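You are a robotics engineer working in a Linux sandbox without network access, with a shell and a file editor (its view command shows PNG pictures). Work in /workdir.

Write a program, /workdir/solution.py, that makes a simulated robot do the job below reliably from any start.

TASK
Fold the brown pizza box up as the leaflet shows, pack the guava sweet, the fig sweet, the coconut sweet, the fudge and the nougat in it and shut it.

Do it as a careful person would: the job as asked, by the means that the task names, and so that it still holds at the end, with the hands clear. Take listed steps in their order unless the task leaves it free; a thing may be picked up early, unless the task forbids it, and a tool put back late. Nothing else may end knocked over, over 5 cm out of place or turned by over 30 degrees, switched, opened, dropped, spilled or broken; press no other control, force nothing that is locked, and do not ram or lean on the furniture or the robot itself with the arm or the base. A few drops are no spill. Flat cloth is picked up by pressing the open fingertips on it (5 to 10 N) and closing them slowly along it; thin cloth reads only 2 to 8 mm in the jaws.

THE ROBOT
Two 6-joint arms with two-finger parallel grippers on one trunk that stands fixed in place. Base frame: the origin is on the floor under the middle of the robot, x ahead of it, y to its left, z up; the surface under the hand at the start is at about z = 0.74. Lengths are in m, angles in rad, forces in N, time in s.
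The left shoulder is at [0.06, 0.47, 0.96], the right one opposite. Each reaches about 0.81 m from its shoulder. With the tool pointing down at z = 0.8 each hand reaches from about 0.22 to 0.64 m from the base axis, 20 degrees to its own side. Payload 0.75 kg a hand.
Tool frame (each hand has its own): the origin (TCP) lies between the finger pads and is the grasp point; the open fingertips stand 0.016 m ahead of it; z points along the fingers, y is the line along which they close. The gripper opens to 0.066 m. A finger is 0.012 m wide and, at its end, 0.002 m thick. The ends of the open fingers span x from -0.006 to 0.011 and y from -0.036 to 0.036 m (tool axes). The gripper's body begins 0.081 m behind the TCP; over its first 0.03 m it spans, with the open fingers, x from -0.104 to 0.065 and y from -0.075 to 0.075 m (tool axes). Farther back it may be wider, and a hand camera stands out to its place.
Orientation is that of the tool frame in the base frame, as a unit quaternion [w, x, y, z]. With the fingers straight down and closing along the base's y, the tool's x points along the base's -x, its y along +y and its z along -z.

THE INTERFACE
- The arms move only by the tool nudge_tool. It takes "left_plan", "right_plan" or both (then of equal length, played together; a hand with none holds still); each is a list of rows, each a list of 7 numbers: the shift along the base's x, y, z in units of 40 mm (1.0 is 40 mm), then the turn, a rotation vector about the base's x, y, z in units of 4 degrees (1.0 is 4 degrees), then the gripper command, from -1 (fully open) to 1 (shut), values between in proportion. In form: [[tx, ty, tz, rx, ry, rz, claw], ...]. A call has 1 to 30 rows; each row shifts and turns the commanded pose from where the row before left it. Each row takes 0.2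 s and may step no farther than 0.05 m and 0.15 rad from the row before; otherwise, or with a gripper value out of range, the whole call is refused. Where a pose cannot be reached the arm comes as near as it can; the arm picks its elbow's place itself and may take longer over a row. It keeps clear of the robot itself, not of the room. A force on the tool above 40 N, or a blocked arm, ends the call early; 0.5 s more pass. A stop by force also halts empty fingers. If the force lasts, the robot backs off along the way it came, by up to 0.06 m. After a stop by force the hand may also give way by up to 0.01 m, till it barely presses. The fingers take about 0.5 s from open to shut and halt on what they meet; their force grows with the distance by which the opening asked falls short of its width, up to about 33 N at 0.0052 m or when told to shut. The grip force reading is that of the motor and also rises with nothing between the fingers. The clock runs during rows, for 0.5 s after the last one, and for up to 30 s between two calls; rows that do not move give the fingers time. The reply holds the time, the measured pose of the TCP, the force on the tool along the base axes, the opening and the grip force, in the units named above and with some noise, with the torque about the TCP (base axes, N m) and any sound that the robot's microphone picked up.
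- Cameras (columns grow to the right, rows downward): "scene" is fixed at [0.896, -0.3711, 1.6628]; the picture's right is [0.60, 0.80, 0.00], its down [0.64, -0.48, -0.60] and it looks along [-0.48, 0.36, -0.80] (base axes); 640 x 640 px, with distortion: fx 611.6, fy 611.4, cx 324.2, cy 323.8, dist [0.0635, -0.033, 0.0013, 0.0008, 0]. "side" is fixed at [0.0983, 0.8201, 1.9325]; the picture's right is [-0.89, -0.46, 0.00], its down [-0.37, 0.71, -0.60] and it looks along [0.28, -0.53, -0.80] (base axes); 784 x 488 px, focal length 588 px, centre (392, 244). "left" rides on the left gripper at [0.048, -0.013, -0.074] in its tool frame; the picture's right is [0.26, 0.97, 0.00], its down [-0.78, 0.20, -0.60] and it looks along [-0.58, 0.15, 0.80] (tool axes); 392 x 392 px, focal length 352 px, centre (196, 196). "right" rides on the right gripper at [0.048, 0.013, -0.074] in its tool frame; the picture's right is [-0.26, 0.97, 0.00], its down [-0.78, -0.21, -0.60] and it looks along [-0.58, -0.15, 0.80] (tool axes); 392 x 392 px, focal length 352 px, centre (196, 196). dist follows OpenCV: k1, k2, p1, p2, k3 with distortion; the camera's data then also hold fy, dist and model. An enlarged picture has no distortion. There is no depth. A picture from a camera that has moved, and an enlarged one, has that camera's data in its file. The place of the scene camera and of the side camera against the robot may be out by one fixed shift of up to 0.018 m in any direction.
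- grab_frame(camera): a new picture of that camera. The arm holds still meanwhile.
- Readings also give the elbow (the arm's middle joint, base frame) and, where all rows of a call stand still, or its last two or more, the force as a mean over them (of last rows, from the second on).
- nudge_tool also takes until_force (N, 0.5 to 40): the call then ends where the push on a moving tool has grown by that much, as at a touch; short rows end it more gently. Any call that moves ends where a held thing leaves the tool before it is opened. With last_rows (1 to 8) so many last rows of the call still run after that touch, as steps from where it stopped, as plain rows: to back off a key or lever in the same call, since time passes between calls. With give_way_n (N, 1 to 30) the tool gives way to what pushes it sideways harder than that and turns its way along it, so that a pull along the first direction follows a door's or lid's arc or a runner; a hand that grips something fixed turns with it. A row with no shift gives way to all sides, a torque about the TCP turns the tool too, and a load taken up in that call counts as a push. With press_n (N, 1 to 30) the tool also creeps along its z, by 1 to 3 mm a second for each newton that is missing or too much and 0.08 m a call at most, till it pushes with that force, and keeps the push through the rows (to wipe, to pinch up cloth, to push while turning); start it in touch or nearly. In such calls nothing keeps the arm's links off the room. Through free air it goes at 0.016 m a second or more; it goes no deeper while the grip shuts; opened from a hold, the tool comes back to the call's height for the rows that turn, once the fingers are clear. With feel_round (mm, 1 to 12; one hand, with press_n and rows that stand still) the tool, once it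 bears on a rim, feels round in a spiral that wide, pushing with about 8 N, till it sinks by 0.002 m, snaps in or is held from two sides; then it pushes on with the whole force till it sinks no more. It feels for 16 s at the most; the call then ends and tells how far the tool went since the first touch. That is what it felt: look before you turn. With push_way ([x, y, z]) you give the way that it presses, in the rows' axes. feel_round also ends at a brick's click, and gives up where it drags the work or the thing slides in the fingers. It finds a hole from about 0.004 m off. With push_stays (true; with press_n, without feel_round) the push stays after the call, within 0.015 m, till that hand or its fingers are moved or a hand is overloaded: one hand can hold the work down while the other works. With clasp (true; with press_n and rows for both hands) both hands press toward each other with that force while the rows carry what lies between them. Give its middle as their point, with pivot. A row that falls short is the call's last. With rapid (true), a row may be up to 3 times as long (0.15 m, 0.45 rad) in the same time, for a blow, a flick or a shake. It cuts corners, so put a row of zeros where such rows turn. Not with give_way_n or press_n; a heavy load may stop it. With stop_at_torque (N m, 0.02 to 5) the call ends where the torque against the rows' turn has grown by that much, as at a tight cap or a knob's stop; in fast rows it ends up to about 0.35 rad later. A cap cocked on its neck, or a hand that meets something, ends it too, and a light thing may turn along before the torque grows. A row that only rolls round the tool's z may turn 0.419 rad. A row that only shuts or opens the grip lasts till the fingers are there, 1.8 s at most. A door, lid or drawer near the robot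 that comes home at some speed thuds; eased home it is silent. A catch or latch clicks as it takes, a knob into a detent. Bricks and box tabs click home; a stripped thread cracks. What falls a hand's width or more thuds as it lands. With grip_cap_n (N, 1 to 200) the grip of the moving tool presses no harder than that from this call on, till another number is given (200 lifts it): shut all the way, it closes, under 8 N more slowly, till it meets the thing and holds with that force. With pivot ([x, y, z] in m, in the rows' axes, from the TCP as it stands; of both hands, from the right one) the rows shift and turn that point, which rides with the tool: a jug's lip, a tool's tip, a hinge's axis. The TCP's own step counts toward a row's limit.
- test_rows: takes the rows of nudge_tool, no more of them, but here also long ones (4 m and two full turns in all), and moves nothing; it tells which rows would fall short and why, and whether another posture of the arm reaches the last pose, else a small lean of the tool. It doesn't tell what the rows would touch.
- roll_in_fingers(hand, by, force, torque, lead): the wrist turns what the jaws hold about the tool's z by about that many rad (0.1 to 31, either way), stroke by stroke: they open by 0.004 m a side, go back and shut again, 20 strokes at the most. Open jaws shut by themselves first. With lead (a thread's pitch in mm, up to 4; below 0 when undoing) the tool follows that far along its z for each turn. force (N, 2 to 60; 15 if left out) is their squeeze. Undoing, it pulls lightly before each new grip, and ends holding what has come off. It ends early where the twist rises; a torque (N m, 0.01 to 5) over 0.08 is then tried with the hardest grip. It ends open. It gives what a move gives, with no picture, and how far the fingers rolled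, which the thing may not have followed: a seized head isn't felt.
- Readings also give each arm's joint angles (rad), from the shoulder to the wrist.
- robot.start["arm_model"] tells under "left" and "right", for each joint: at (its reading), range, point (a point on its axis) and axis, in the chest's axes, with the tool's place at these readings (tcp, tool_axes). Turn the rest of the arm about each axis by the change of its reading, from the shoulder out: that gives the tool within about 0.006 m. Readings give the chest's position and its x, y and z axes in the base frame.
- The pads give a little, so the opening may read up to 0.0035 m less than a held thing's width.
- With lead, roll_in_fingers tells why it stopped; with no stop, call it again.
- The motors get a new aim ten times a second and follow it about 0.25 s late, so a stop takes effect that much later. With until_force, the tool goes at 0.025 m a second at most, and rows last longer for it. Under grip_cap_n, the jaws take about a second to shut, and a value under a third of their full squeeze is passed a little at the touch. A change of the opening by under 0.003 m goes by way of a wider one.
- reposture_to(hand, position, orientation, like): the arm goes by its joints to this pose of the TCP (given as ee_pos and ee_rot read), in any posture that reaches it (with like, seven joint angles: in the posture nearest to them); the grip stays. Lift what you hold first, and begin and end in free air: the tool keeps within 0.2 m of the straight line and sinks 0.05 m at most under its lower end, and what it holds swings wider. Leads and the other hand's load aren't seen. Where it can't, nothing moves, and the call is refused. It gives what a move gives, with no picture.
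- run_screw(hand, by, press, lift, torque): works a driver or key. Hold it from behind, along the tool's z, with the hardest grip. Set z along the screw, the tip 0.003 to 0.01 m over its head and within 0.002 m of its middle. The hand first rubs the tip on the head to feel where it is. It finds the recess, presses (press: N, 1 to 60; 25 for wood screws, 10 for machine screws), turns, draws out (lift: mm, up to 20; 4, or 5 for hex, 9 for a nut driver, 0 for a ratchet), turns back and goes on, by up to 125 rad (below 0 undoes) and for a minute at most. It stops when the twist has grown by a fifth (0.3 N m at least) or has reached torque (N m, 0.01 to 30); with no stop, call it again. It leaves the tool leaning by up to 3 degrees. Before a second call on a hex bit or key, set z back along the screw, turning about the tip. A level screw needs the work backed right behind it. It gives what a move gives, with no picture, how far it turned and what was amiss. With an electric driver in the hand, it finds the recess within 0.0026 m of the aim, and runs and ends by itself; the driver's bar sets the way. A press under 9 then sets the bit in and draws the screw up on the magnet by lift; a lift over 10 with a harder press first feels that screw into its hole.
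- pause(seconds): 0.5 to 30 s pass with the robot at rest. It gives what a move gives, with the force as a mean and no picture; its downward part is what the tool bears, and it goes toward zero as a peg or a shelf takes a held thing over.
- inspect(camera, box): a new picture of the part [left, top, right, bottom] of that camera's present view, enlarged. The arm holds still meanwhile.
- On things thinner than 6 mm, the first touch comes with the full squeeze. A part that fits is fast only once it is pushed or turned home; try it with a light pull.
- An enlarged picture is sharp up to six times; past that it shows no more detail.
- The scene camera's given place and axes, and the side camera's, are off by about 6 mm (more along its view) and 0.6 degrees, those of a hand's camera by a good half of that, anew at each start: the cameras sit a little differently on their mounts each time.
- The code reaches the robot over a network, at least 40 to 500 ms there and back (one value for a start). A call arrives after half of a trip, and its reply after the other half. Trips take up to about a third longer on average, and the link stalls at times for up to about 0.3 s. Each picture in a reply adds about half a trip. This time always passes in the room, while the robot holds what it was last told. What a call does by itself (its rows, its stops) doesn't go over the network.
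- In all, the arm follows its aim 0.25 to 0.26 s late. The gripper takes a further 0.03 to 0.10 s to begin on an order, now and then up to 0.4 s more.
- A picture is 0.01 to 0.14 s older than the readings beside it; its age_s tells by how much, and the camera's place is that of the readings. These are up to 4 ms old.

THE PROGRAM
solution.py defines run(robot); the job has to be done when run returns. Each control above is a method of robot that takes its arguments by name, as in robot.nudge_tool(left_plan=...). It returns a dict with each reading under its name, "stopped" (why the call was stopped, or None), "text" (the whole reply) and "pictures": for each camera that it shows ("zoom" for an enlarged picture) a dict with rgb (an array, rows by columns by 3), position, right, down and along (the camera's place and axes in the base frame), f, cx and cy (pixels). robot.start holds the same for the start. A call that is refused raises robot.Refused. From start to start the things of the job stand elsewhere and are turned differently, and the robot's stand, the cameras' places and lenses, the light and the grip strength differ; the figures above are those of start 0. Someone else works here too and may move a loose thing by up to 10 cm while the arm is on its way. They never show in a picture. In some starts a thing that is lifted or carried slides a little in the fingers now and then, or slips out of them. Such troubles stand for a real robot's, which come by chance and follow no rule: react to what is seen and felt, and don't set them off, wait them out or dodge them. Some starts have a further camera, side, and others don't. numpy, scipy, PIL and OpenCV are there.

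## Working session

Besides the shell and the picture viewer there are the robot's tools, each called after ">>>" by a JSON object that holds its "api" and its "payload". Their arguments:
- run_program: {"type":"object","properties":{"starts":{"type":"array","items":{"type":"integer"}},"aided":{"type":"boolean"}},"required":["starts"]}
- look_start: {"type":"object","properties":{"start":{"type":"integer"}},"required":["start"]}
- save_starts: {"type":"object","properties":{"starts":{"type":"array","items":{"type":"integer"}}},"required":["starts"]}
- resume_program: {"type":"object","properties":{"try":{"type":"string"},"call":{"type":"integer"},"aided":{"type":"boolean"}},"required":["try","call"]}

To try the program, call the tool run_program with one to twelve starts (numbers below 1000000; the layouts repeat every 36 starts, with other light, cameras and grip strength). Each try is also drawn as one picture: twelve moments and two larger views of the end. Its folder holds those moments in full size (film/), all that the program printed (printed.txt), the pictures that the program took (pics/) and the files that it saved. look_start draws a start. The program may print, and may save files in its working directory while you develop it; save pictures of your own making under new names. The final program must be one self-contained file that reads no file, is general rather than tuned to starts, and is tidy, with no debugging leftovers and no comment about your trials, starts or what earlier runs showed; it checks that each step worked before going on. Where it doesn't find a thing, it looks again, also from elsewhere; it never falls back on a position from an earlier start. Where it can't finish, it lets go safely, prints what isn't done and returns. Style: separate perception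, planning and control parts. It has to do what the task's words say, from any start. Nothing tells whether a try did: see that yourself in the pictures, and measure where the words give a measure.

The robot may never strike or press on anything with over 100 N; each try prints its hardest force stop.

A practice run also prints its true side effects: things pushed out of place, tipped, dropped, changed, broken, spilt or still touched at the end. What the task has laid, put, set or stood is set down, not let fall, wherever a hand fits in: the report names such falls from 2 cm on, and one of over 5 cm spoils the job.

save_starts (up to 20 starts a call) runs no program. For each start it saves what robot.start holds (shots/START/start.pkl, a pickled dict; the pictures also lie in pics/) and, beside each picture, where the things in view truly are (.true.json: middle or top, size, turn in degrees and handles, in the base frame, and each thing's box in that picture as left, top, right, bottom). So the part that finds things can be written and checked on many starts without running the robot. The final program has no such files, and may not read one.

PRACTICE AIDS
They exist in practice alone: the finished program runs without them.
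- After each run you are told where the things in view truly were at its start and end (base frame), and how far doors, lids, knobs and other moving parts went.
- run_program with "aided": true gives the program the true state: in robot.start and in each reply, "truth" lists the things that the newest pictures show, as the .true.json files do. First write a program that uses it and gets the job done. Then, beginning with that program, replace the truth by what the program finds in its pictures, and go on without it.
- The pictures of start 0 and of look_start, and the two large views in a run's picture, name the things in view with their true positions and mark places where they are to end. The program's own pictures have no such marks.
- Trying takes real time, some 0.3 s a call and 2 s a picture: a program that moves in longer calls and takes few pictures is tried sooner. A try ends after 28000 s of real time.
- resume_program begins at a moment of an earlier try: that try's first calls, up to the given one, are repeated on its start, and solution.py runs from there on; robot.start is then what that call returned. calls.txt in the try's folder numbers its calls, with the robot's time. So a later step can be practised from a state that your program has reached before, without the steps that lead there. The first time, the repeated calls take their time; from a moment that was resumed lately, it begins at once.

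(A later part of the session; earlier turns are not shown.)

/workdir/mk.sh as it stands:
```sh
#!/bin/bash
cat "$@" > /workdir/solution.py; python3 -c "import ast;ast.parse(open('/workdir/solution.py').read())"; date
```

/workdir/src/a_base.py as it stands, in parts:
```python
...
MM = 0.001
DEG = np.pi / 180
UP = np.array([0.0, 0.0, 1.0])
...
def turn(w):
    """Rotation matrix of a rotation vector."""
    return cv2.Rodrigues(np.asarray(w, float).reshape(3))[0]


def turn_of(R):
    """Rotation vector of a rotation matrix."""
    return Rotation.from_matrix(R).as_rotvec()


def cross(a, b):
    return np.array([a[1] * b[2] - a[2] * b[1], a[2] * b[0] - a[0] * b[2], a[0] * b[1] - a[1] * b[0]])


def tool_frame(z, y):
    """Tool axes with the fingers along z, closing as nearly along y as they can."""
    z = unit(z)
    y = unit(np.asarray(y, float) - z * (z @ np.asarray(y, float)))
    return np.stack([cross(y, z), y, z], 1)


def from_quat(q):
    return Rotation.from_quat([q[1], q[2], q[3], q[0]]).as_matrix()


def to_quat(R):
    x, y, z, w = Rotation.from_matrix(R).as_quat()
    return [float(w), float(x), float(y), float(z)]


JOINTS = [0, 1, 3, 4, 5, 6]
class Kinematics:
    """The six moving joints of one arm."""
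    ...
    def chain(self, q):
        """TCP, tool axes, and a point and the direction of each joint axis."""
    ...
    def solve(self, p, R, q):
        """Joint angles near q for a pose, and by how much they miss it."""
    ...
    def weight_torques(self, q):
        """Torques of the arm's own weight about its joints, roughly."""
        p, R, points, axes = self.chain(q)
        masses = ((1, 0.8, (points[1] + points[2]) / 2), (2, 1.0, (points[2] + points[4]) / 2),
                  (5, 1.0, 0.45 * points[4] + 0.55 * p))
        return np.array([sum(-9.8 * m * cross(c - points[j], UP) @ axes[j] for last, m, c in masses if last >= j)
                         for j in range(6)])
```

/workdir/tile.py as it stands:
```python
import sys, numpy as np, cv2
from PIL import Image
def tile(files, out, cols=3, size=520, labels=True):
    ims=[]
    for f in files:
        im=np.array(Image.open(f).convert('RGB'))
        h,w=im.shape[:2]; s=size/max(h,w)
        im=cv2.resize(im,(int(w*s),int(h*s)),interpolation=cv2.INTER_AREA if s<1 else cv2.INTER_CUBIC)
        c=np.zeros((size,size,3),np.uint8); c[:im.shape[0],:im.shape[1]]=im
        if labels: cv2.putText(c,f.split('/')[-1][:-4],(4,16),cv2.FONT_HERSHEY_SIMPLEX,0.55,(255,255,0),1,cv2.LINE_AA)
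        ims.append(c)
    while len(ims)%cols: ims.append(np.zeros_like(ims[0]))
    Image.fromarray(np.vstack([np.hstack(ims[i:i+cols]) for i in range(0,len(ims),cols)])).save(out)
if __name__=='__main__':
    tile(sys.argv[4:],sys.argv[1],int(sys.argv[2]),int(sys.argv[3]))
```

View /workdir/v/a.png

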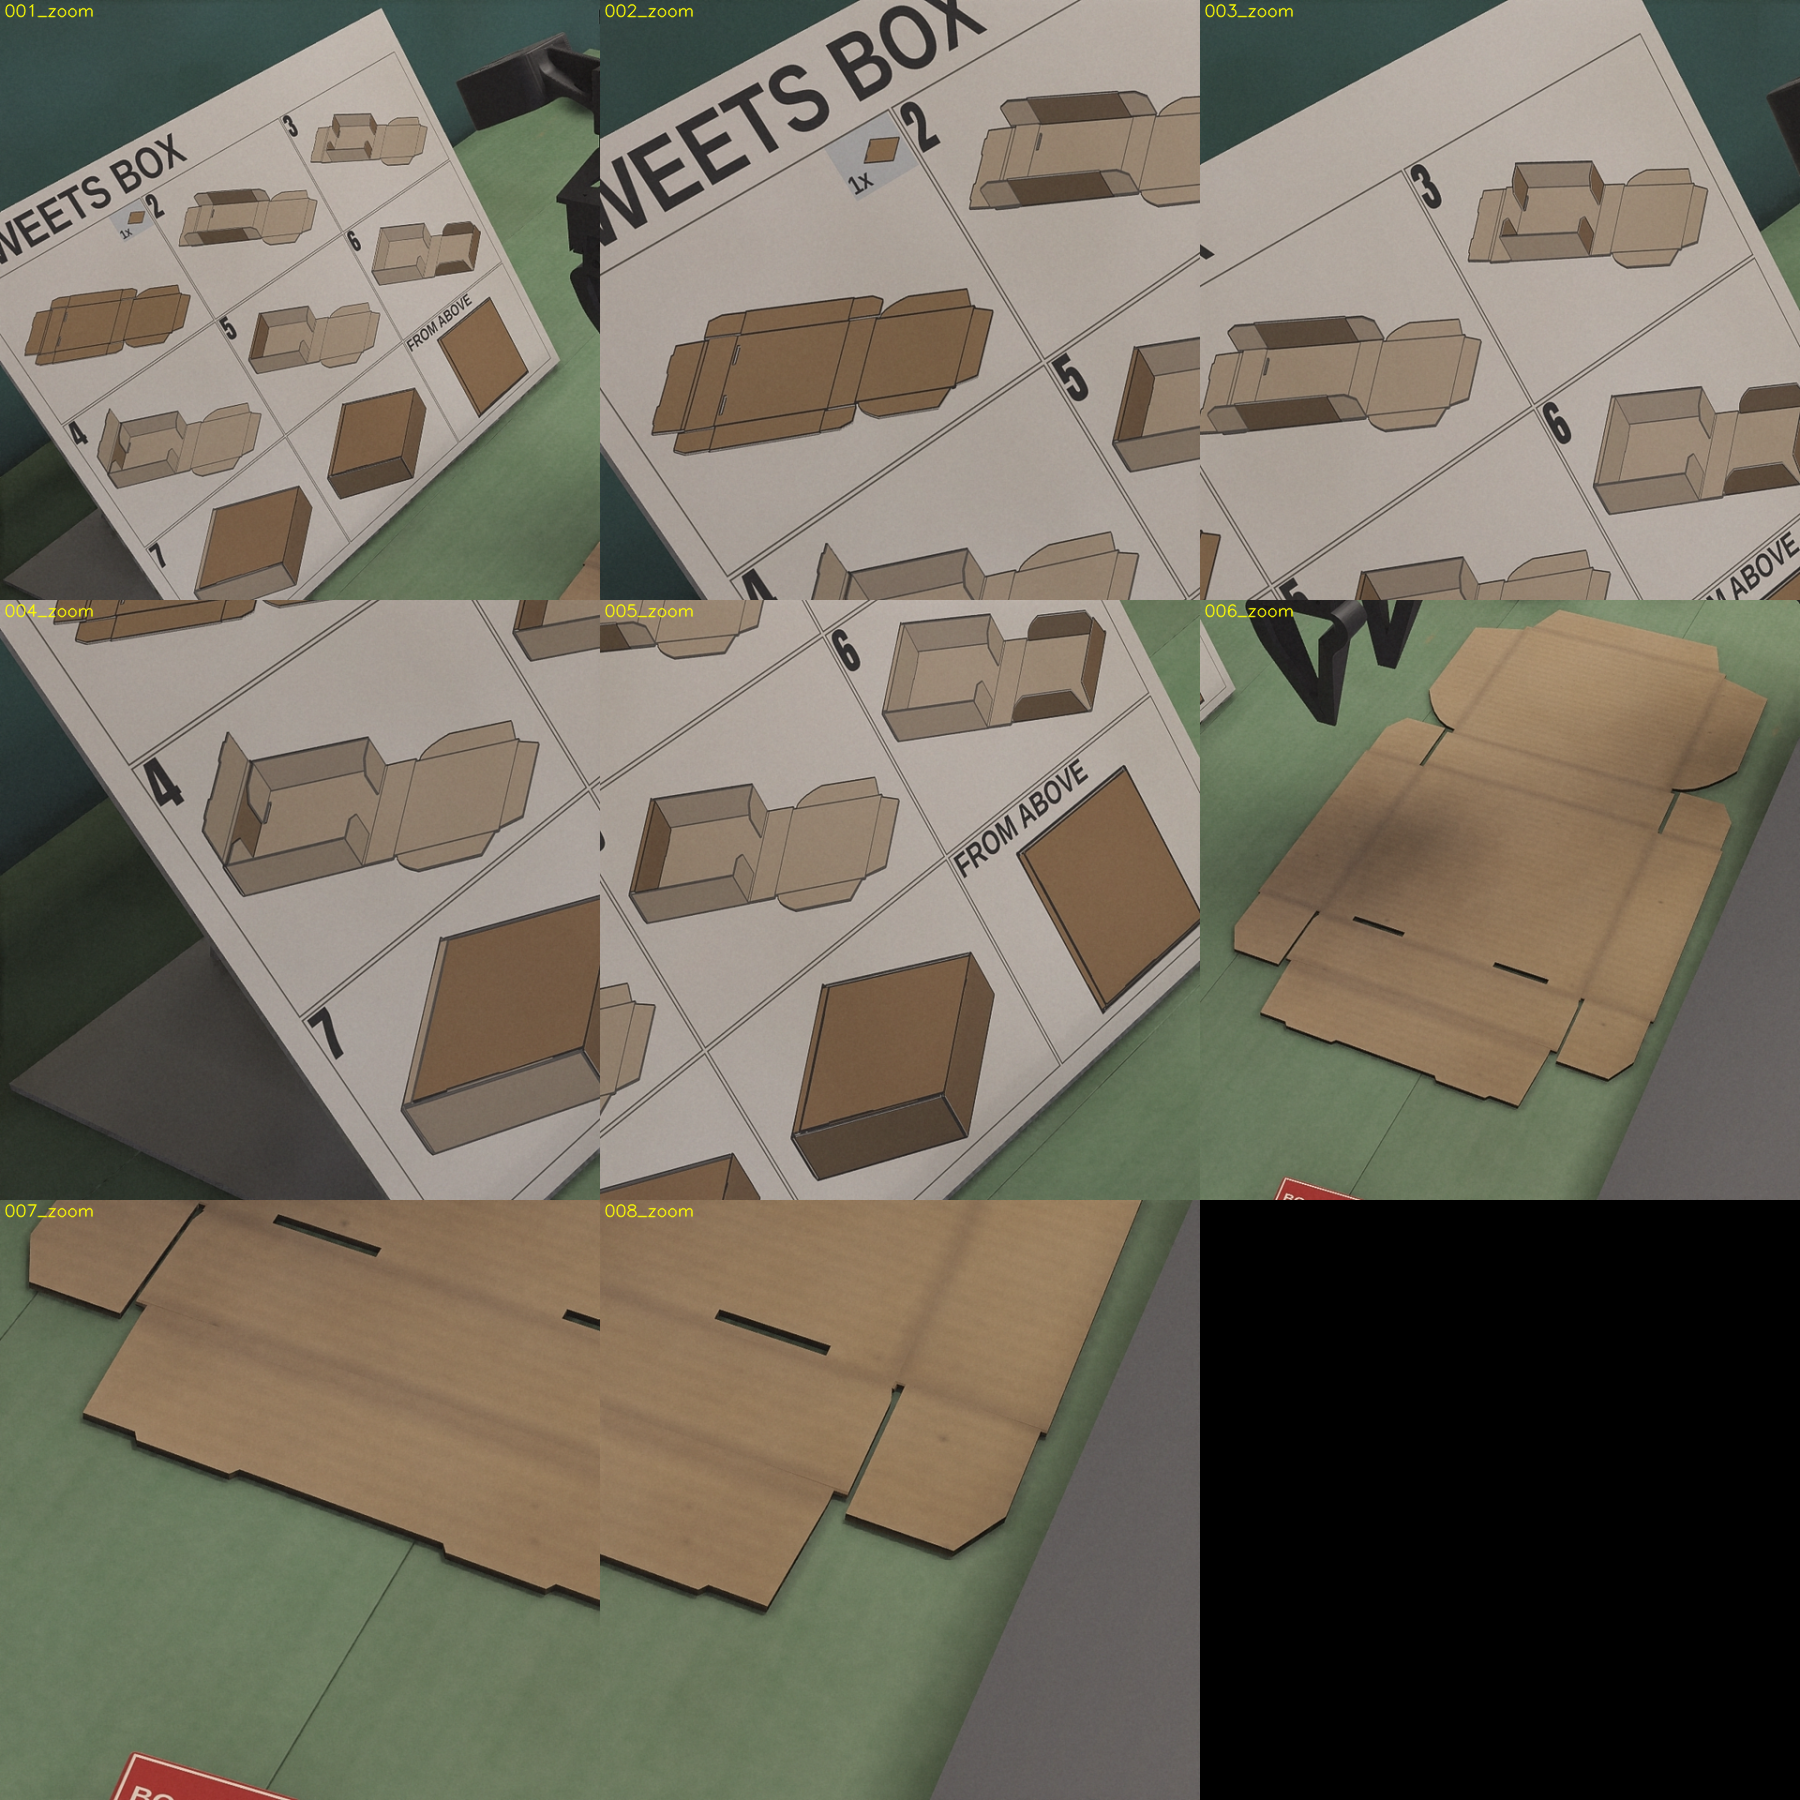

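```bash
cd /workdir && cat > exp/ctl1.py <<'EOF'
import pickle, json, os
LOG=open('log.txt','w')
def log(*a):
    print(*a,file=LOG); LOG.flush()
np.set_printoptions(precision=1,suppress=True,linewidth=200)
FRICTION=np.array([2.5,16.5,8.0,2.5,4.0,3.5])*MM
SAG=np.array([0,2.8,1.4,0,0,0])*MM
STIFF=np.array([100.,210,230,60,110,30])
TIP=np.array([0,0,0.016])
OPEN=0.066
class Blocked(Exception): pass
class Arm:
    def __init__(s,name,start):
        s.name=name; s.kin=Kinematics(start['arm_model'][name],np.array([0,0,0.96])); s.offset=np.zeros(6)
        s.read(start); s.gap=0.066; s.bias=np.zeros(6); s.width=FRICTION.copy(); s.push=np.zeros(3); s.at=TIP
        s.reset(*s.kin.pose(s.q-SAG*s.kin.weight_torques(s.q)))
    def reset(s,p,R):
        s.cmd=(np.array(p),R); s.aim=s.q.copy(); s.side=np.zeros(6); s.last=np.zeros(6); s.bias=np.zeros(6); s.push=np.zeros(3)
    def read(s,r):
        n=s.name
        s.q=s.kin.solve(np.array(r[n+'_ee_pos']),from_quat(r[n+'_ee_rot']),np.array(r[n+'_joint angles'])[JOINTS])[0]
        s.force=np.array(r.get(n+'_mean force',r[n+'_ft_force'])); s.opening=r[n+'_finger_gap']; s.grip=r[n+'_finger_force']
    def pose(s): return s.kin.pose(s.q+s.offset)
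    def goal(s): return s.kin.pose(s.aim+s.offset)
    def rows(s,path):
        out=[]
        for p,R,gap,*push in path:
            q,miss=s.kin.solve(p,R,s.aim+s.offset); q=q-s.offset
            if miss>0.001: log('MISS',s.name,miss,q)
            if abs(q[4])<0.2: log('SING',s.name,q)
            s.side=np.clip(s.side+(q-s.aim)/0.0015,-1,1); s.aim=q; s.gap=gap
            if push: s.push=np.array(push[0],float)
            out+=s.row()
        return out
    def row(s):
        p,R,P,A=s.kin.chain(s.aim); tau=np.cross(A,p+R@s.at-P)@s.push
        p,R=s.kin.pose(s.aim-SAG*s.kin.weight_torques(s.aim)+s.width*s.side+s.bias+tau/STIFF)
        d=p-s.cmd[0]; w=turn_of(R@s.cmd[1].T); s.cmd=(p,R)
        n=int(max(np.linalg.norm(d)/0.049,np.linalg.norm(w)/0.148))+1
        return [[float(v) for v in np.r_[d/n/0.04,w/n/(4*DEG),np.clip(1-s.gap/0.033,-1,1)]]]*n
    def relax(s):
        s.last=s.side; s.side=np.zeros(6); return s.row()
class Ctl:
    def __init__(s,robot,resume=None):
        s.robot=robot; s.r=robot.start
        if resume:
            st=pickle.load(open('/workdir/runs/%s/state.pkl'%resume[0],'rb'))[resume[1]]
            s.arms={}
            for n,d in st['arms'].items():
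                a=Arm.__new__(Arm); a.__dict__.update(d); k=Kinematics.__new__(Kinematics); k.__dict__.update(d['kin']); a.kin=k; s.arms[n]=a
            s.n=resume[1]; s.truth=st['truth']; s.cams=st['cams']
        else:
            s.arms={n:Arm(n,robot.start) for n in('left','right')}; s.n=0; s.truth={}
            s.cams={k:{a:b for a,b in v.items() if a!='rgb'} for k,v in robot.start['pictures'].items()}
        s.L=s.arms['left']; s.R=s.arms['right']; s.states={}; s.note(s.r)
    def note(s,r):
        for t in r.get('truth',[]): s.truth[t['name'].replace('brown pizza ','').replace('box ','')]=t
        s.states[s.n]=pickle.loads(pickle.dumps(dict(arms={n:dict(a.__dict__,kin=a.kin.__dict__) for n,a in s.arms.items()},truth=s.truth,cams=s.cams)))
    def save(s): pickle.dump(s.states,open('state.pkl','wb'))
    def take(s,r):
        s.r=r; s.n+=1
        for a in s.arms.values(): a.read(r)
        for l in r['text'].split('\n'):
            if 'sound' in l or 'click' in l or 'thud' in l or 'hear' in l: log('SOUND',l)
        if r['stopped']:
            log('STOPPED',r['stopped'])
            if 'commanded pose is now' in r['stopped']:
                for a in s.arms.values(): a.reset(*a.kin.pose(a.q))
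        s.note(r)
    def send(s,rows,**kw):
        n=max(len(v) for v in rows.values())
        rows={k:v+[[0.0]*6+[v[-1][6]]]*(n-len(v)) for k,v in rows.items()}
        for i in range(0,n,30):
            s.take(s.robot.nudge_tool(**{k+'_plan':v[i:i+30] for k,v in rows.items()},**kw))
            if s.r['stopped']: return
    def play(s,arm,path,rest=2,relax=True,**kw):
        r=arm.rows(path) if path else arm.row(); r=r+[[0.0]*6+[r[-1][6]]]*rest
        if relax: r=r+arm.relax()
        s.send({arm.name:r},**kw)
    def line(s,arm,p,R,gap=None,push=None,step=0.025,turnstep=0.1):
        p0,R0=arm.goal(); g0=arm.gap; gap=g0 if gap is None else gap; w=turn_of(R@R0.T); f0=arm.push; f1=f0 if push is None else np.array(push,float)
        n=int(max(np.linalg.norm(p-p0)/step,np.linalg.norm(w)/turnstep,np.linalg.norm(f1-f0)/6))+1
        return [(p0+(p-p0)*t,turn(w*t)@R0,g0+(gap-g0)*t,f0+(f1-f0)*t) for t in np.arange(1,n+1)/n]
    def settle(s,arm,tol=0.0015,tries=2):
        for i in range(tries+1):
            e=arm.aim-arm.q; err=arm.goal()[0]-arm.pose()[0]
            done=(np.linalg.norm(err)<tol and np.abs(e).max()<0.012) or i==tries
            use=np.abs(e)>np.array([0.7,0.8,1.2,4,3,4])*MM
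            moved=np.abs(arm.last)>0.9
            arm.bias+=np.where(moved,0.6,0.0)*e*use
            arm.width=np.clip(arm.width+np.where(moved,0.3,0)*e*use*arm.last,0.5*FRICTION,1.4*FRICTION)
            if done: break
            arm.side=np.sign(e)*use
            s.play(arm,None)
    def go(s,arm,p,R,gap=None,push=None,settle=False,**kw):
        s.play(arm,s.line(arm,np.array(p),R,gap,push,**kw))
        if settle and not arm.push.any(): s.settle(arm)
    def jump(s,arm,p,R,like=None):
        kw={} if like is None else {'like':[float(v) for v in np.insert(like,2,0)]}
        s.take(s.robot.reposture_to(hand=arm.name,position=[float(v) for v in p],orientation=to_quat(R),**kw)); arm.reset(p,R); s.note({})
    def angles(s,tag=''):
        b=s.truth.get('box',{})
        log(tag,'#%d'%s.n,'t%.0f'%s.r['time'],np.array(b.get('centre'))*1000,b.get('yaw'),b.get('tilt') or '',{k:v['now'] for k,v in s.truth.items() if abs(v.get('now',0))>0.9},'FL',s.L.force,'FR',s.R.force,'gap',s.L.opening,s.R.opening)
    def zoom(s,cam,X,half=0.09):
        p=s.cams[cam]; d=np.array(X)-p['position']; z=d@p['along']
        u=p['cx']+p['f']*(d@p['right'])/z; v=p['cy']+p['f']*(d@p['down'])/z; h=p['f']*half/z
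        r=s.robot.inspect(camera=cam,box=[int(u-h),int(v-h),int(u+h),int(v+h)]); s.n+=1; s.note(r)
    def grab(s,cam):
        r=s.robot.grab_frame(camera=cam); s.n+=1; s.note(r)
        return r['pictures'][cam]
    def pause(s,t): s.take(s.robot.pause(seconds=t))
class Frame:
    """box frame from the truth"""
    def __init__(s,c,z):
        b=c.truth['box']; s.O=np.array(b['centre'][:2]+[z]); s.B=turn(UP*b['yaw']*DEG)
    def W(s,x,y,z): return s.O+s.B@np.array([x,y,z])*MM
    def D(s,x,y,z): return s.B@np.array([x,y,z],float)
    def local(s,p): return s.B.T@(p-s.O)*1000
def finger(tip,Rt,side,gap=OPEN,cmd=None):
    return (tip-Rt@[0,side*gap/2,0.016],Rt,gap if cmd is None else cmd)
def run(robot):
    c=Ctl(robot,RESUME)
    try: main(c)
    finally: c.save()
EOF
cat > exp/e5.py <<'EOF'
RESUME=None
def main(c):
    L,R=c.L,c.R
    L.offset=np.array([-15.,19.1,-22.8,-10.5,69.9,-48.9])*MM; R.offset=np.array([1.,1.7,2.5,11.5,-19.,-34.8])*MM
    F=Frame(c,0.736); G=Frame(c,0.742)
    c.jump(R,np.array([0.3,-0.4,1.0]),tool_frame([0,0,-1],[0,1,0]))
    def Rr(roll): return turn(F.D(0,1,0)*roll*DEG)@tool_frame([0,0,-1],F.D(-1,0,0))
    def rep(tag,A=L):
        p,Rt=A.pose(); g=A.opening/2
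        log(tag,'-y',F.local(p+Rt@[0,-g,0.016]),'+y',F.local(p+Rt@[0,g,0.016]),'grip',A.grip); c.angles('      ')
    Z=lambda: c.zoom('scene',F.W(-80,-20,20),0.13)
    x0=-73.5; y0=-50
    c.go(L,*finger(F.W(x0,y0,40),Rr(-3),-1)); c.go(L,*finger(F.W(x0,y0,9),Rr(-3),-1),settle=True); rep('above')
    L.at=np.array([0,-0.028,0.016])
    c.go(L,*finger(F.W(x0,y0,3),Rr(-3),-1),push=[0,0,-25]); rep('press')
    c.play(L,[finger(F.W(x0,y0,3),Rr(-3),-1,0.063,0)]*2,grip_cap_n=16); rep('squeeze')
    g=L.opening
    c.play(L,[finger(F.W(x0,y0,3),Rr(r),-1,g-0.008*(r/42)**2,0) for r in (2,8,14,21,28,35,42)],relax=False,rest=0); rep('rolled'); Z(); rep('seen')
    g=L.opening
    c.play(L,[finger(F.W(x0,y0,3),Rr(42),-1,g,0)+([0,0,-f],) for f in (18,10,3)]+[finger(F.W(x0,y0,8),Rr(42),-1,OPEN,OPEN)+([0,0,0],)],grip_cap_n=200); L.at=TIP
    c.go(L,*finger(F.W(x0,y0,60),Rr(0),-1)); Z(); rep('released')
    c.pause(10); Z(); rep('10 s later')
    # holder
    F=Frame(c,0.736); G=Frame(c,0.742)
    Rh=tool_frame(G.D(0,-np.sin(0.5),-np.cos(0.5)),G.D(1,0,0))
    log('holder x',Rh[:,0])
    c.go(R,G.W(15,150,150),Rh); c.go(R,*finger(G.W(15,75,25),Rh,0)); c.go(R,*finger(G.W(15,75,4),Rh,0),push=[0,0,-22],step=0.01); rep('hold',R)
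    def tip(th,bite=14):
        t=th*DEG
        if th<=90: return F.W(-91.5-48*np.cos(t)-1.5*np.sin(t),y0,max(2,1.5+48*np.sin(t)-bite))
        r=48-bite+4*min(1,(th-90)/30)
        return F.W(-91.5-r*np.cos(t)-1.5*np.sin(t),y0,1.5+r*np.sin(t)-1.5*np.cos(t))
    for goal,wait in ((70,0),(90,0),(90,20),(120,0),(150,0),(172,0),(172,0),(172,20)):
        now=c.truth['left side']['now']
        a=tip(min(now,85))+F.D(-0.012,0,0)
        c.go(L,*finger(np.r_[a[:2],0.736+0.07],Rr(0),1)); c.go(L,*finger(a,Rr(0),1))
        ths=np.linspace(min(now,85),goal,int((goal-min(now,85))/7)+2)
        c.play(L,[finger(tip(t),Rr(0),1) for t in ths]); Z(); rep('at %d'%goal)
        if wait: c.pause(wait); Z(); rep('held')
        back=np.linspace(goal,now-5,int((goal-now)/12)+2)
        c.play(L,[finger(tip(t),Rr(0),1) for t in back]); Z(); rep('   back')
        p,Rt=L.goal(); c.go(L,np.r_[p[:2],0.736+0.09],Rt)
    c.pause(30); Z(); rep('30 s later')
EOF
./mk.sh src/a_base.py exp/ctl1.py exp/e5.py
```

```text
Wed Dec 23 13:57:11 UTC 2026
```

>>> {"api": "run_program", "payload": {"starts": [30], "aided": true}}

```text
start 30: the program ran to its end; ended at 223 s after 79 calls; force stops 0; side effects: sweets box is still touched; sweets box back is still touched; picture: runs/010_start30/film.png
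truly, at the start (base frame, m): brown pizza box middle [0.34, 0.019, 0.741], turned -178.0 degrees; guava sweet middle [0.309, 0.355, 0.753], turned -172.0 degrees; brown pizza box inside top [0.34, 0.017, 0.743], turned -178.0 degrees; fig sweet middle [0.333, 0.448, 0.754], turned -75.0 degrees; coconut sweet middle [0.545, 0.314, 0.751], turned -12.0 degrees; fudge middle [0.355, -0.457, 0.752], turned -75.0 degrees; nougat middle [0.451, -0.381, 0.752], turned -135.0 degrees; brown pizza box inner wall middle [0.335, 0.194, 0.741], turned to 0.0 degrees (shut 90.0, open 0.0); brown pizza box wall top middle [0.336, 0.167, 0.741], turned to -0.0 degrees (shut 90.0, open 0.0); brown pizza box front wall middle [0.337, 0.14, 0.741], turned to -0.0 degrees (shut 90.0, open 0.0); brown pizza box left front ear middle [0.452, 0.144, 0.741], turned to -0.0 degrees (shut 90.0, open 0.0); brown pizza box back wall middle [0.343, -0.102, 0.741], turned to -0.0 degrees (shut 90.0, open 0.0); brown pizza box lid middle [0.346, -0.217, 0.741], turned to 0.0 degrees (shut 90.0, open 0.0); brown pizza box right back ear middle [0.228, -0.104, 0.741], turned to 0.0 degrees (shut 90.0, open 0.0); brown pizza box right lid wing middle [0.241, -0.223, 0.741], turned to 0.0 degrees (shut 90.0, open 0.0); brown pizza box right front ear middle [0.221, 0.138, 0.741], turned to -0.0 degrees (shut 90.0, open 0.0)
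truly, at the end (base frame, m): brown pizza box middle [0.317, 0.032, 0.741], turned -168.0 degrees; guava sweet middle [0.309, 0.355, 0.753], turned -172.0 degrees; brown pizza box inside top [0.317, 0.031, 0.743], turned -168.0 degrees; fig sweet middle [0.333, 0.448, 0.754], turned -75.0 degrees; coconut sweet middle [0.545, 0.314, 0.751], turned -12.0 degrees; fudge middle [0.355, -0.457, 0.752], turned -75.0 degrees; nougat middle [0.451, -0.381, 0.752], turned -135.0 degrees; brown pizza box back wall middle [0.343, -0.086, 0.741], turned to 0.1 degrees (shut 90.0, open 0.0); brown pizza box left side middle [0.42, 0.055, 0.761], turned to 52.4 degrees (shut 90.0, open 0.0); brown pizza box right back ear middle [0.23, -0.11, 0.742], turned to 1.4 degrees (shut 90.0, open 0.0); brown pizza box left front ear middle [0.394, 0.175, 0.761], turned to -0.0 degrees (shut 90.0, open 0.0); brown pizza box left back ear middle [0.446, -0.062, 0.76], turned to 0.1 degrees (shut 90.0, open 0.0); brown pizza box right side middle [0.204, 0.008, 0.742], turned to 0.2 degrees (shut 90.0, open 0.0); brown pizza box lid middle [0.367, -0.198, 0.742], turned to -0.1 degrees (shut 90.0, open 0.0); brown pizza box right lid wing middle [0.265, -0.224, 0.742], turned to 0.1 degrees (shut 90.0, open 0.0); brown pizza box front wall middle [0.291, 0.15, 0.742], turned to -0.0 degrees (shut 90.0, open 0.0)
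truly, parts that move: brown pizza box inner wall turns from 90 (shut) to 0 (open) degrees: 0 at the start, 0 to 0 on the way, -0 at the end; brown pizza box wall top turns from 90 (shut) to 0 (open) degrees: -0 at the start, -0 to -0 on the way, -0 at the end; brown pizza box front wall turns from 90 (shut) to 0 (open) degrees: -0 at the start, -0 to 0.2 on the way, -0 at the end; brown pizza box left front ear turns from 90 (shut) to 0 (open) degrees: -0 at the start, -0 to -0 on the way, -0 at the end; brown pizza box back wall turns from 90 (shut) to 0 (open) degrees: -0 at the start, -0 to 0.7 on the way, 0.1 at the end; brown pizza box lid turns from 90 (shut) to 0 (open) degrees: 0 at the start, -0.4 to 0 on the way, -0.1 at the end; brown pizza box right back ear turns from 90 (shut) to 0 (open) degrees: 0 at the start, 0 to 1.5 on the way, 1.4 at the end; brown pizza box right lid wing turns from 90 (shut) to 0 (open) degrees: 0 at the start, 0 to 0.1 on the way, 0.1 at the end
```

```bash
cd /workdir && cat runs/010_start30/log.txt; ls runs/010_start30/pics | grep png | tr '\n' ' '
```

```text
above -y [-75.  -48.8   9.6] +y [-141.   -48.8    6.5] grip 0.1
       #5 t11 [340.  19. 741.] -178.0  {} FL [-5.4  4.4  0.2] FR [2.6 1.3 0. ] gap 0.066 0.066
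press -y [-73.4 -50.8   2.6] +y [-138.8  -50.7   -0.4] grip 0.0
       #6 t13 [340.  19. 741.] -178.0  {} FL [-6.1  4.1 23.2] FR [2.7 0.7 0.4] gap 0.0655 0.066
squeeze -y [-75.8 -50.9   2.5] +y [-137.7  -50.7   -0. ] grip 14.6
       #7 t15 [341.  19. 741.] -179.0  {} FL [ 3.8 -3.3 25.4] FR [2.9 0.4 0.6] gap 0.0619 0.066
rolled -y [-76.4 -50.7   4.8] +y [-87.9 -50.6  14.8] grip 0.1
       #8 t17 [342.  21. 741.] -178.0  {'left side': 11.7} FL [-2.8 -5.3 21.6] FR [1.6 1.1 0.6] gap 0.0152 0.066
seen -y [-76.4 -50.7   4.8] +y [-87.9 -50.6  14.8] grip 0.1
       #9 t17 [343.  22. 741.] -178.0  {'left side': 11.7} FL [-2.8 -5.3 21.6] FR [1.6 1.1 0.6] gap 0.0152 0.066
released -y [-72.3 -49.3  60.6] +y [-138.2  -49.    60.7] grip 0.1
       #12 t23 [337.  21. 741.] -178.0  {'left side': 11.7} FL [-5.9  5.3 -1.2] FR [ 1.8 -0.2  0.3] gap 0.0659 0.066
10 s later -y [-73.3 -48.5  61.5] +y [-139.2  -48.2   61.9] grip 0.1
       #14 t34 [337.  21. 741.] -178.0  {'left side': 11.7} FL [-3.2  3.5 -0.2] FR [ 1.8  0.6 -0.2] gap 0.0659 0.066
holder x [ 0.  -0.9 -0.5]
hold -y [-14.6  76.6  10.1] +y [50.9 77.4 10.4] grip 0.0
       #17 t44 [338.  23. 741.] -178.0  {'left side': 11.7} FL [-0.7  0.9  0.1] FR [ 1.5 -0.5 27.1] gap 0.0659 0.0655
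at 70 -y [-54.1 -57.6  26.1] +y [-120.   -59.3   26.7] grip 0.9
       #21 t50 [333.  26. 742.] -175.0 1 {'left side': 40.2} FL [10.3 -2.9 -1.9] FR [-0.4  0.9 23. ] gap 0.066 0.066
   back -y [-72.7 -46.9   5.9] +y [-138.6  -46.9    6.3] grip 0.1
       #23 t53 [333.  26. 741.] -175.0  {'right back ear': 1.3, 'left side': 14.7} FL [-2.9  3.3  1.4] FR [ 0.2  1.7 23.1] gap 0.0659 0.066
at 90 -y [-40.7 -55.6  34.7] +y [-106.7  -57.    36.2] grip 0.4
       #28 t62 [328.  28. 741.] -173.0  {'right back ear': 1.3, 'left side': 53.0} FL [ 5.9  2.3 -0.3] FR [-1.3  0.3 23.7] gap 0.066 0.066
   back -y [-72.2 -48.    3.5] +y [-138.2  -47.7    3.6] grip 0.3
       #30 t66 [328.  28. 741.] -173.0  {'right back ear': 1.3, 'left side': 25.0} FL [-0.4  0.3  1.6] FR [-0.6  2.2 22.6] gap 0.066 0.066
at 90 -y [-37.5 -52.1  36.5] +y [-103.5  -52.9   38. ] grip 0.4
       #35 t75 [326.  29. 741.] -172.0  {'right back ear': 1.3, 'left side': 54.2} FL [ 9.  -2.8  0.5] FR [-2.1  2.5 23.4] gap 0.066 0.066
held -y [-36.3 -52.8  36.5] +y [-102.3  -53.5   37.8] grip 0.3
       #37 t96 [325.  29. 741.] -172.0  {'right back ear': 1.3, 'left side': 54.3} FL [ 6.8 -0.8  0.4] FR [-1.9  1.1 23.5] gap 0.066 0.066
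   back -y [-71.1 -48.9   5.1] +y [-137.   -48.9    5.3] grip 0.0
       #39 t98 [325.  29. 741.] -172.0  {'right back ear': 1.3, 'left side': 29.7} FL [-6.   5.7  0.5] FR [-2.6  1.7 23.2] gap 0.0659 0.066
at 120 -y [-16.2 -50.8  37.1] +y [-82.2 -51.4  38.2] grip 0.3
       #44 t108 [324.  30. 741.] -171.0  {'right back ear': 1.3, 'left side': 79.9} FL [ 5.7 -1.6  1. ] FR [-1.8  1.6 22.8] gap 0.066 0.066
   back -y [-69.3 -47.5   7.5] +y [-135.2  -47.3    7.6] grip 0.2
       #46 t111 [324.  30. 741.] -171.0  {'right back ear': 1.3, 'left side': 40.3} FL [ 1.7 -0.6 -0.3] FR [-2.2  1.  23.3] gap 0.0659 0.066
at 150 -y [ -6.4 -51.   24.3] +y [-72.4 -52.   25.8] grip 0.1
       #51 t122 [324.  30. 741.] -171.0  {'right back ear': 1.3, 'left side': 92.9} FL [ 9.6 -2.9  2.4] FR [-2.2  1.1 24.2] gap 0.066 0.066
   back -y [-65.6 -47.8  15.1] +y [-131.5  -47.8   15.2] grip 0.1
       #53 t126 [323.  30. 741.] -171.0  {'right back ear': 1.5, 'left side': 48.8} FL [ 4.  -2.5 -0.3] FR [-1.9  2.6 22.4] gap 0.0659 0.066
at 172 -y [ -5.  -50.1  16. ] +y [-70.9 -51.3  18.1] grip 0.6
       #58 t136 [323.  30. 741.] -171.0  {'right back ear': 1.5, 'left side': 93.4} FL [10.8 -1.1  4.6] FR [-1.9  1.3 24.4] gap 0.066 0.066
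   back -y [-60.9 -48.3  19.8] +y [-126.8  -48.3   19.9] grip 0.1
       #60 t140 [320.  31. 741.] -169.0  {'right back ear': 1.4, 'left side': 52.3} FL [ 4.7 -5.3 -0.6] FR [-2.7  2.5 23.1] gap 0.0659 0.066
at 172 -y [ -2.5 -49.5  14.8] +y [-68.4 -50.7  16.9] grip 0.2
       #65 t150 [320.  31. 741.] -169.0  {'right back ear': 1.4, 'left side': 91.6} FL [7.2 1.8 3. ] FR [-4.1 -0.7 23.4] gap 0.066 0.066
   back -y [-58.3 -47.8  22.3] +y [-124.2  -47.9   22.4] grip 0.1
       #67 t154 [318.  32. 741.] -169.0  {'right back ear': 1.4, 'left side': 52.4} FL [ 3.9 -4.   0.2] FR [-2.4  2.6 20.9] gap 0.0659 0.066
at 172 -y [ -0.7 -49.5  14.2] +y [-66.7 -50.4  16. ] grip 0.7
       #72 t165 [318.  32. 741.] -168.0  {'right back ear': 1.4, 'left side': 91.2} FL [8.3 1.4 4.3] FR [-3.6 -0.8 23.1] gap 0.066 0.066
held -y [ -0.1 -49.4  14. ] +y [-66.  -50.4  15.5] grip 0.6
       #74 t186 [318.  32. 741.] -168.0  {'right back ear': 1.4, 'left side': 91.1} FL [ 7.7 -0.   4.2] FR [-3.2  0.6 23.8] gap 0.066 0.066
   back -y [-58.8 -47.8  22.5] +y [-124.7  -48.    22.7] grip 0.0
       #76 t189 [316.  33. 741.] -168.0  {'right back ear': 1.4, 'left side': 52.4} FL [ 4.2 -3.6 -0.4] FR [-2.3  1.2 22.7] gap 0.0659 0.066
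30 s later -y [-56.8 -48.1  69.8] +y [-122.7  -48.2   69.8] grip 0.1
       #79 t222 [317.  32. 741.] -168.0  {'right back ear': 1.4, 'left side': 52.4} FL [ 1.9 -2.  -0.8] FR [-3.2  1.  23.5] gap 0.0659 0.066
000_left.png 000_right.png 000_scene.png 000_side.png 011_zoom.png 015_zoom.png 018_zoom.png 027_zoom.png 030_zoom.png 036_zoom.png 039_zoom.png 045_zoom.png 048_zoom.png 050_zoom.png 057_zoom.png 059_zoom.png 066_zoom.png 068_zoom.png 075_zoom.png 077_zoom.png 083_zoom.png 086_zoom.png 092_zoom.png 095_zoom.png 097_zoom.png 101_zoom.png 
```

```bash
cd /workdir && python3 tile.py v/a.png 4 440 runs/010_start30/pics/{011,027,036,057,066,075,086,101}_zoom.png
```

```text
(no output)
```

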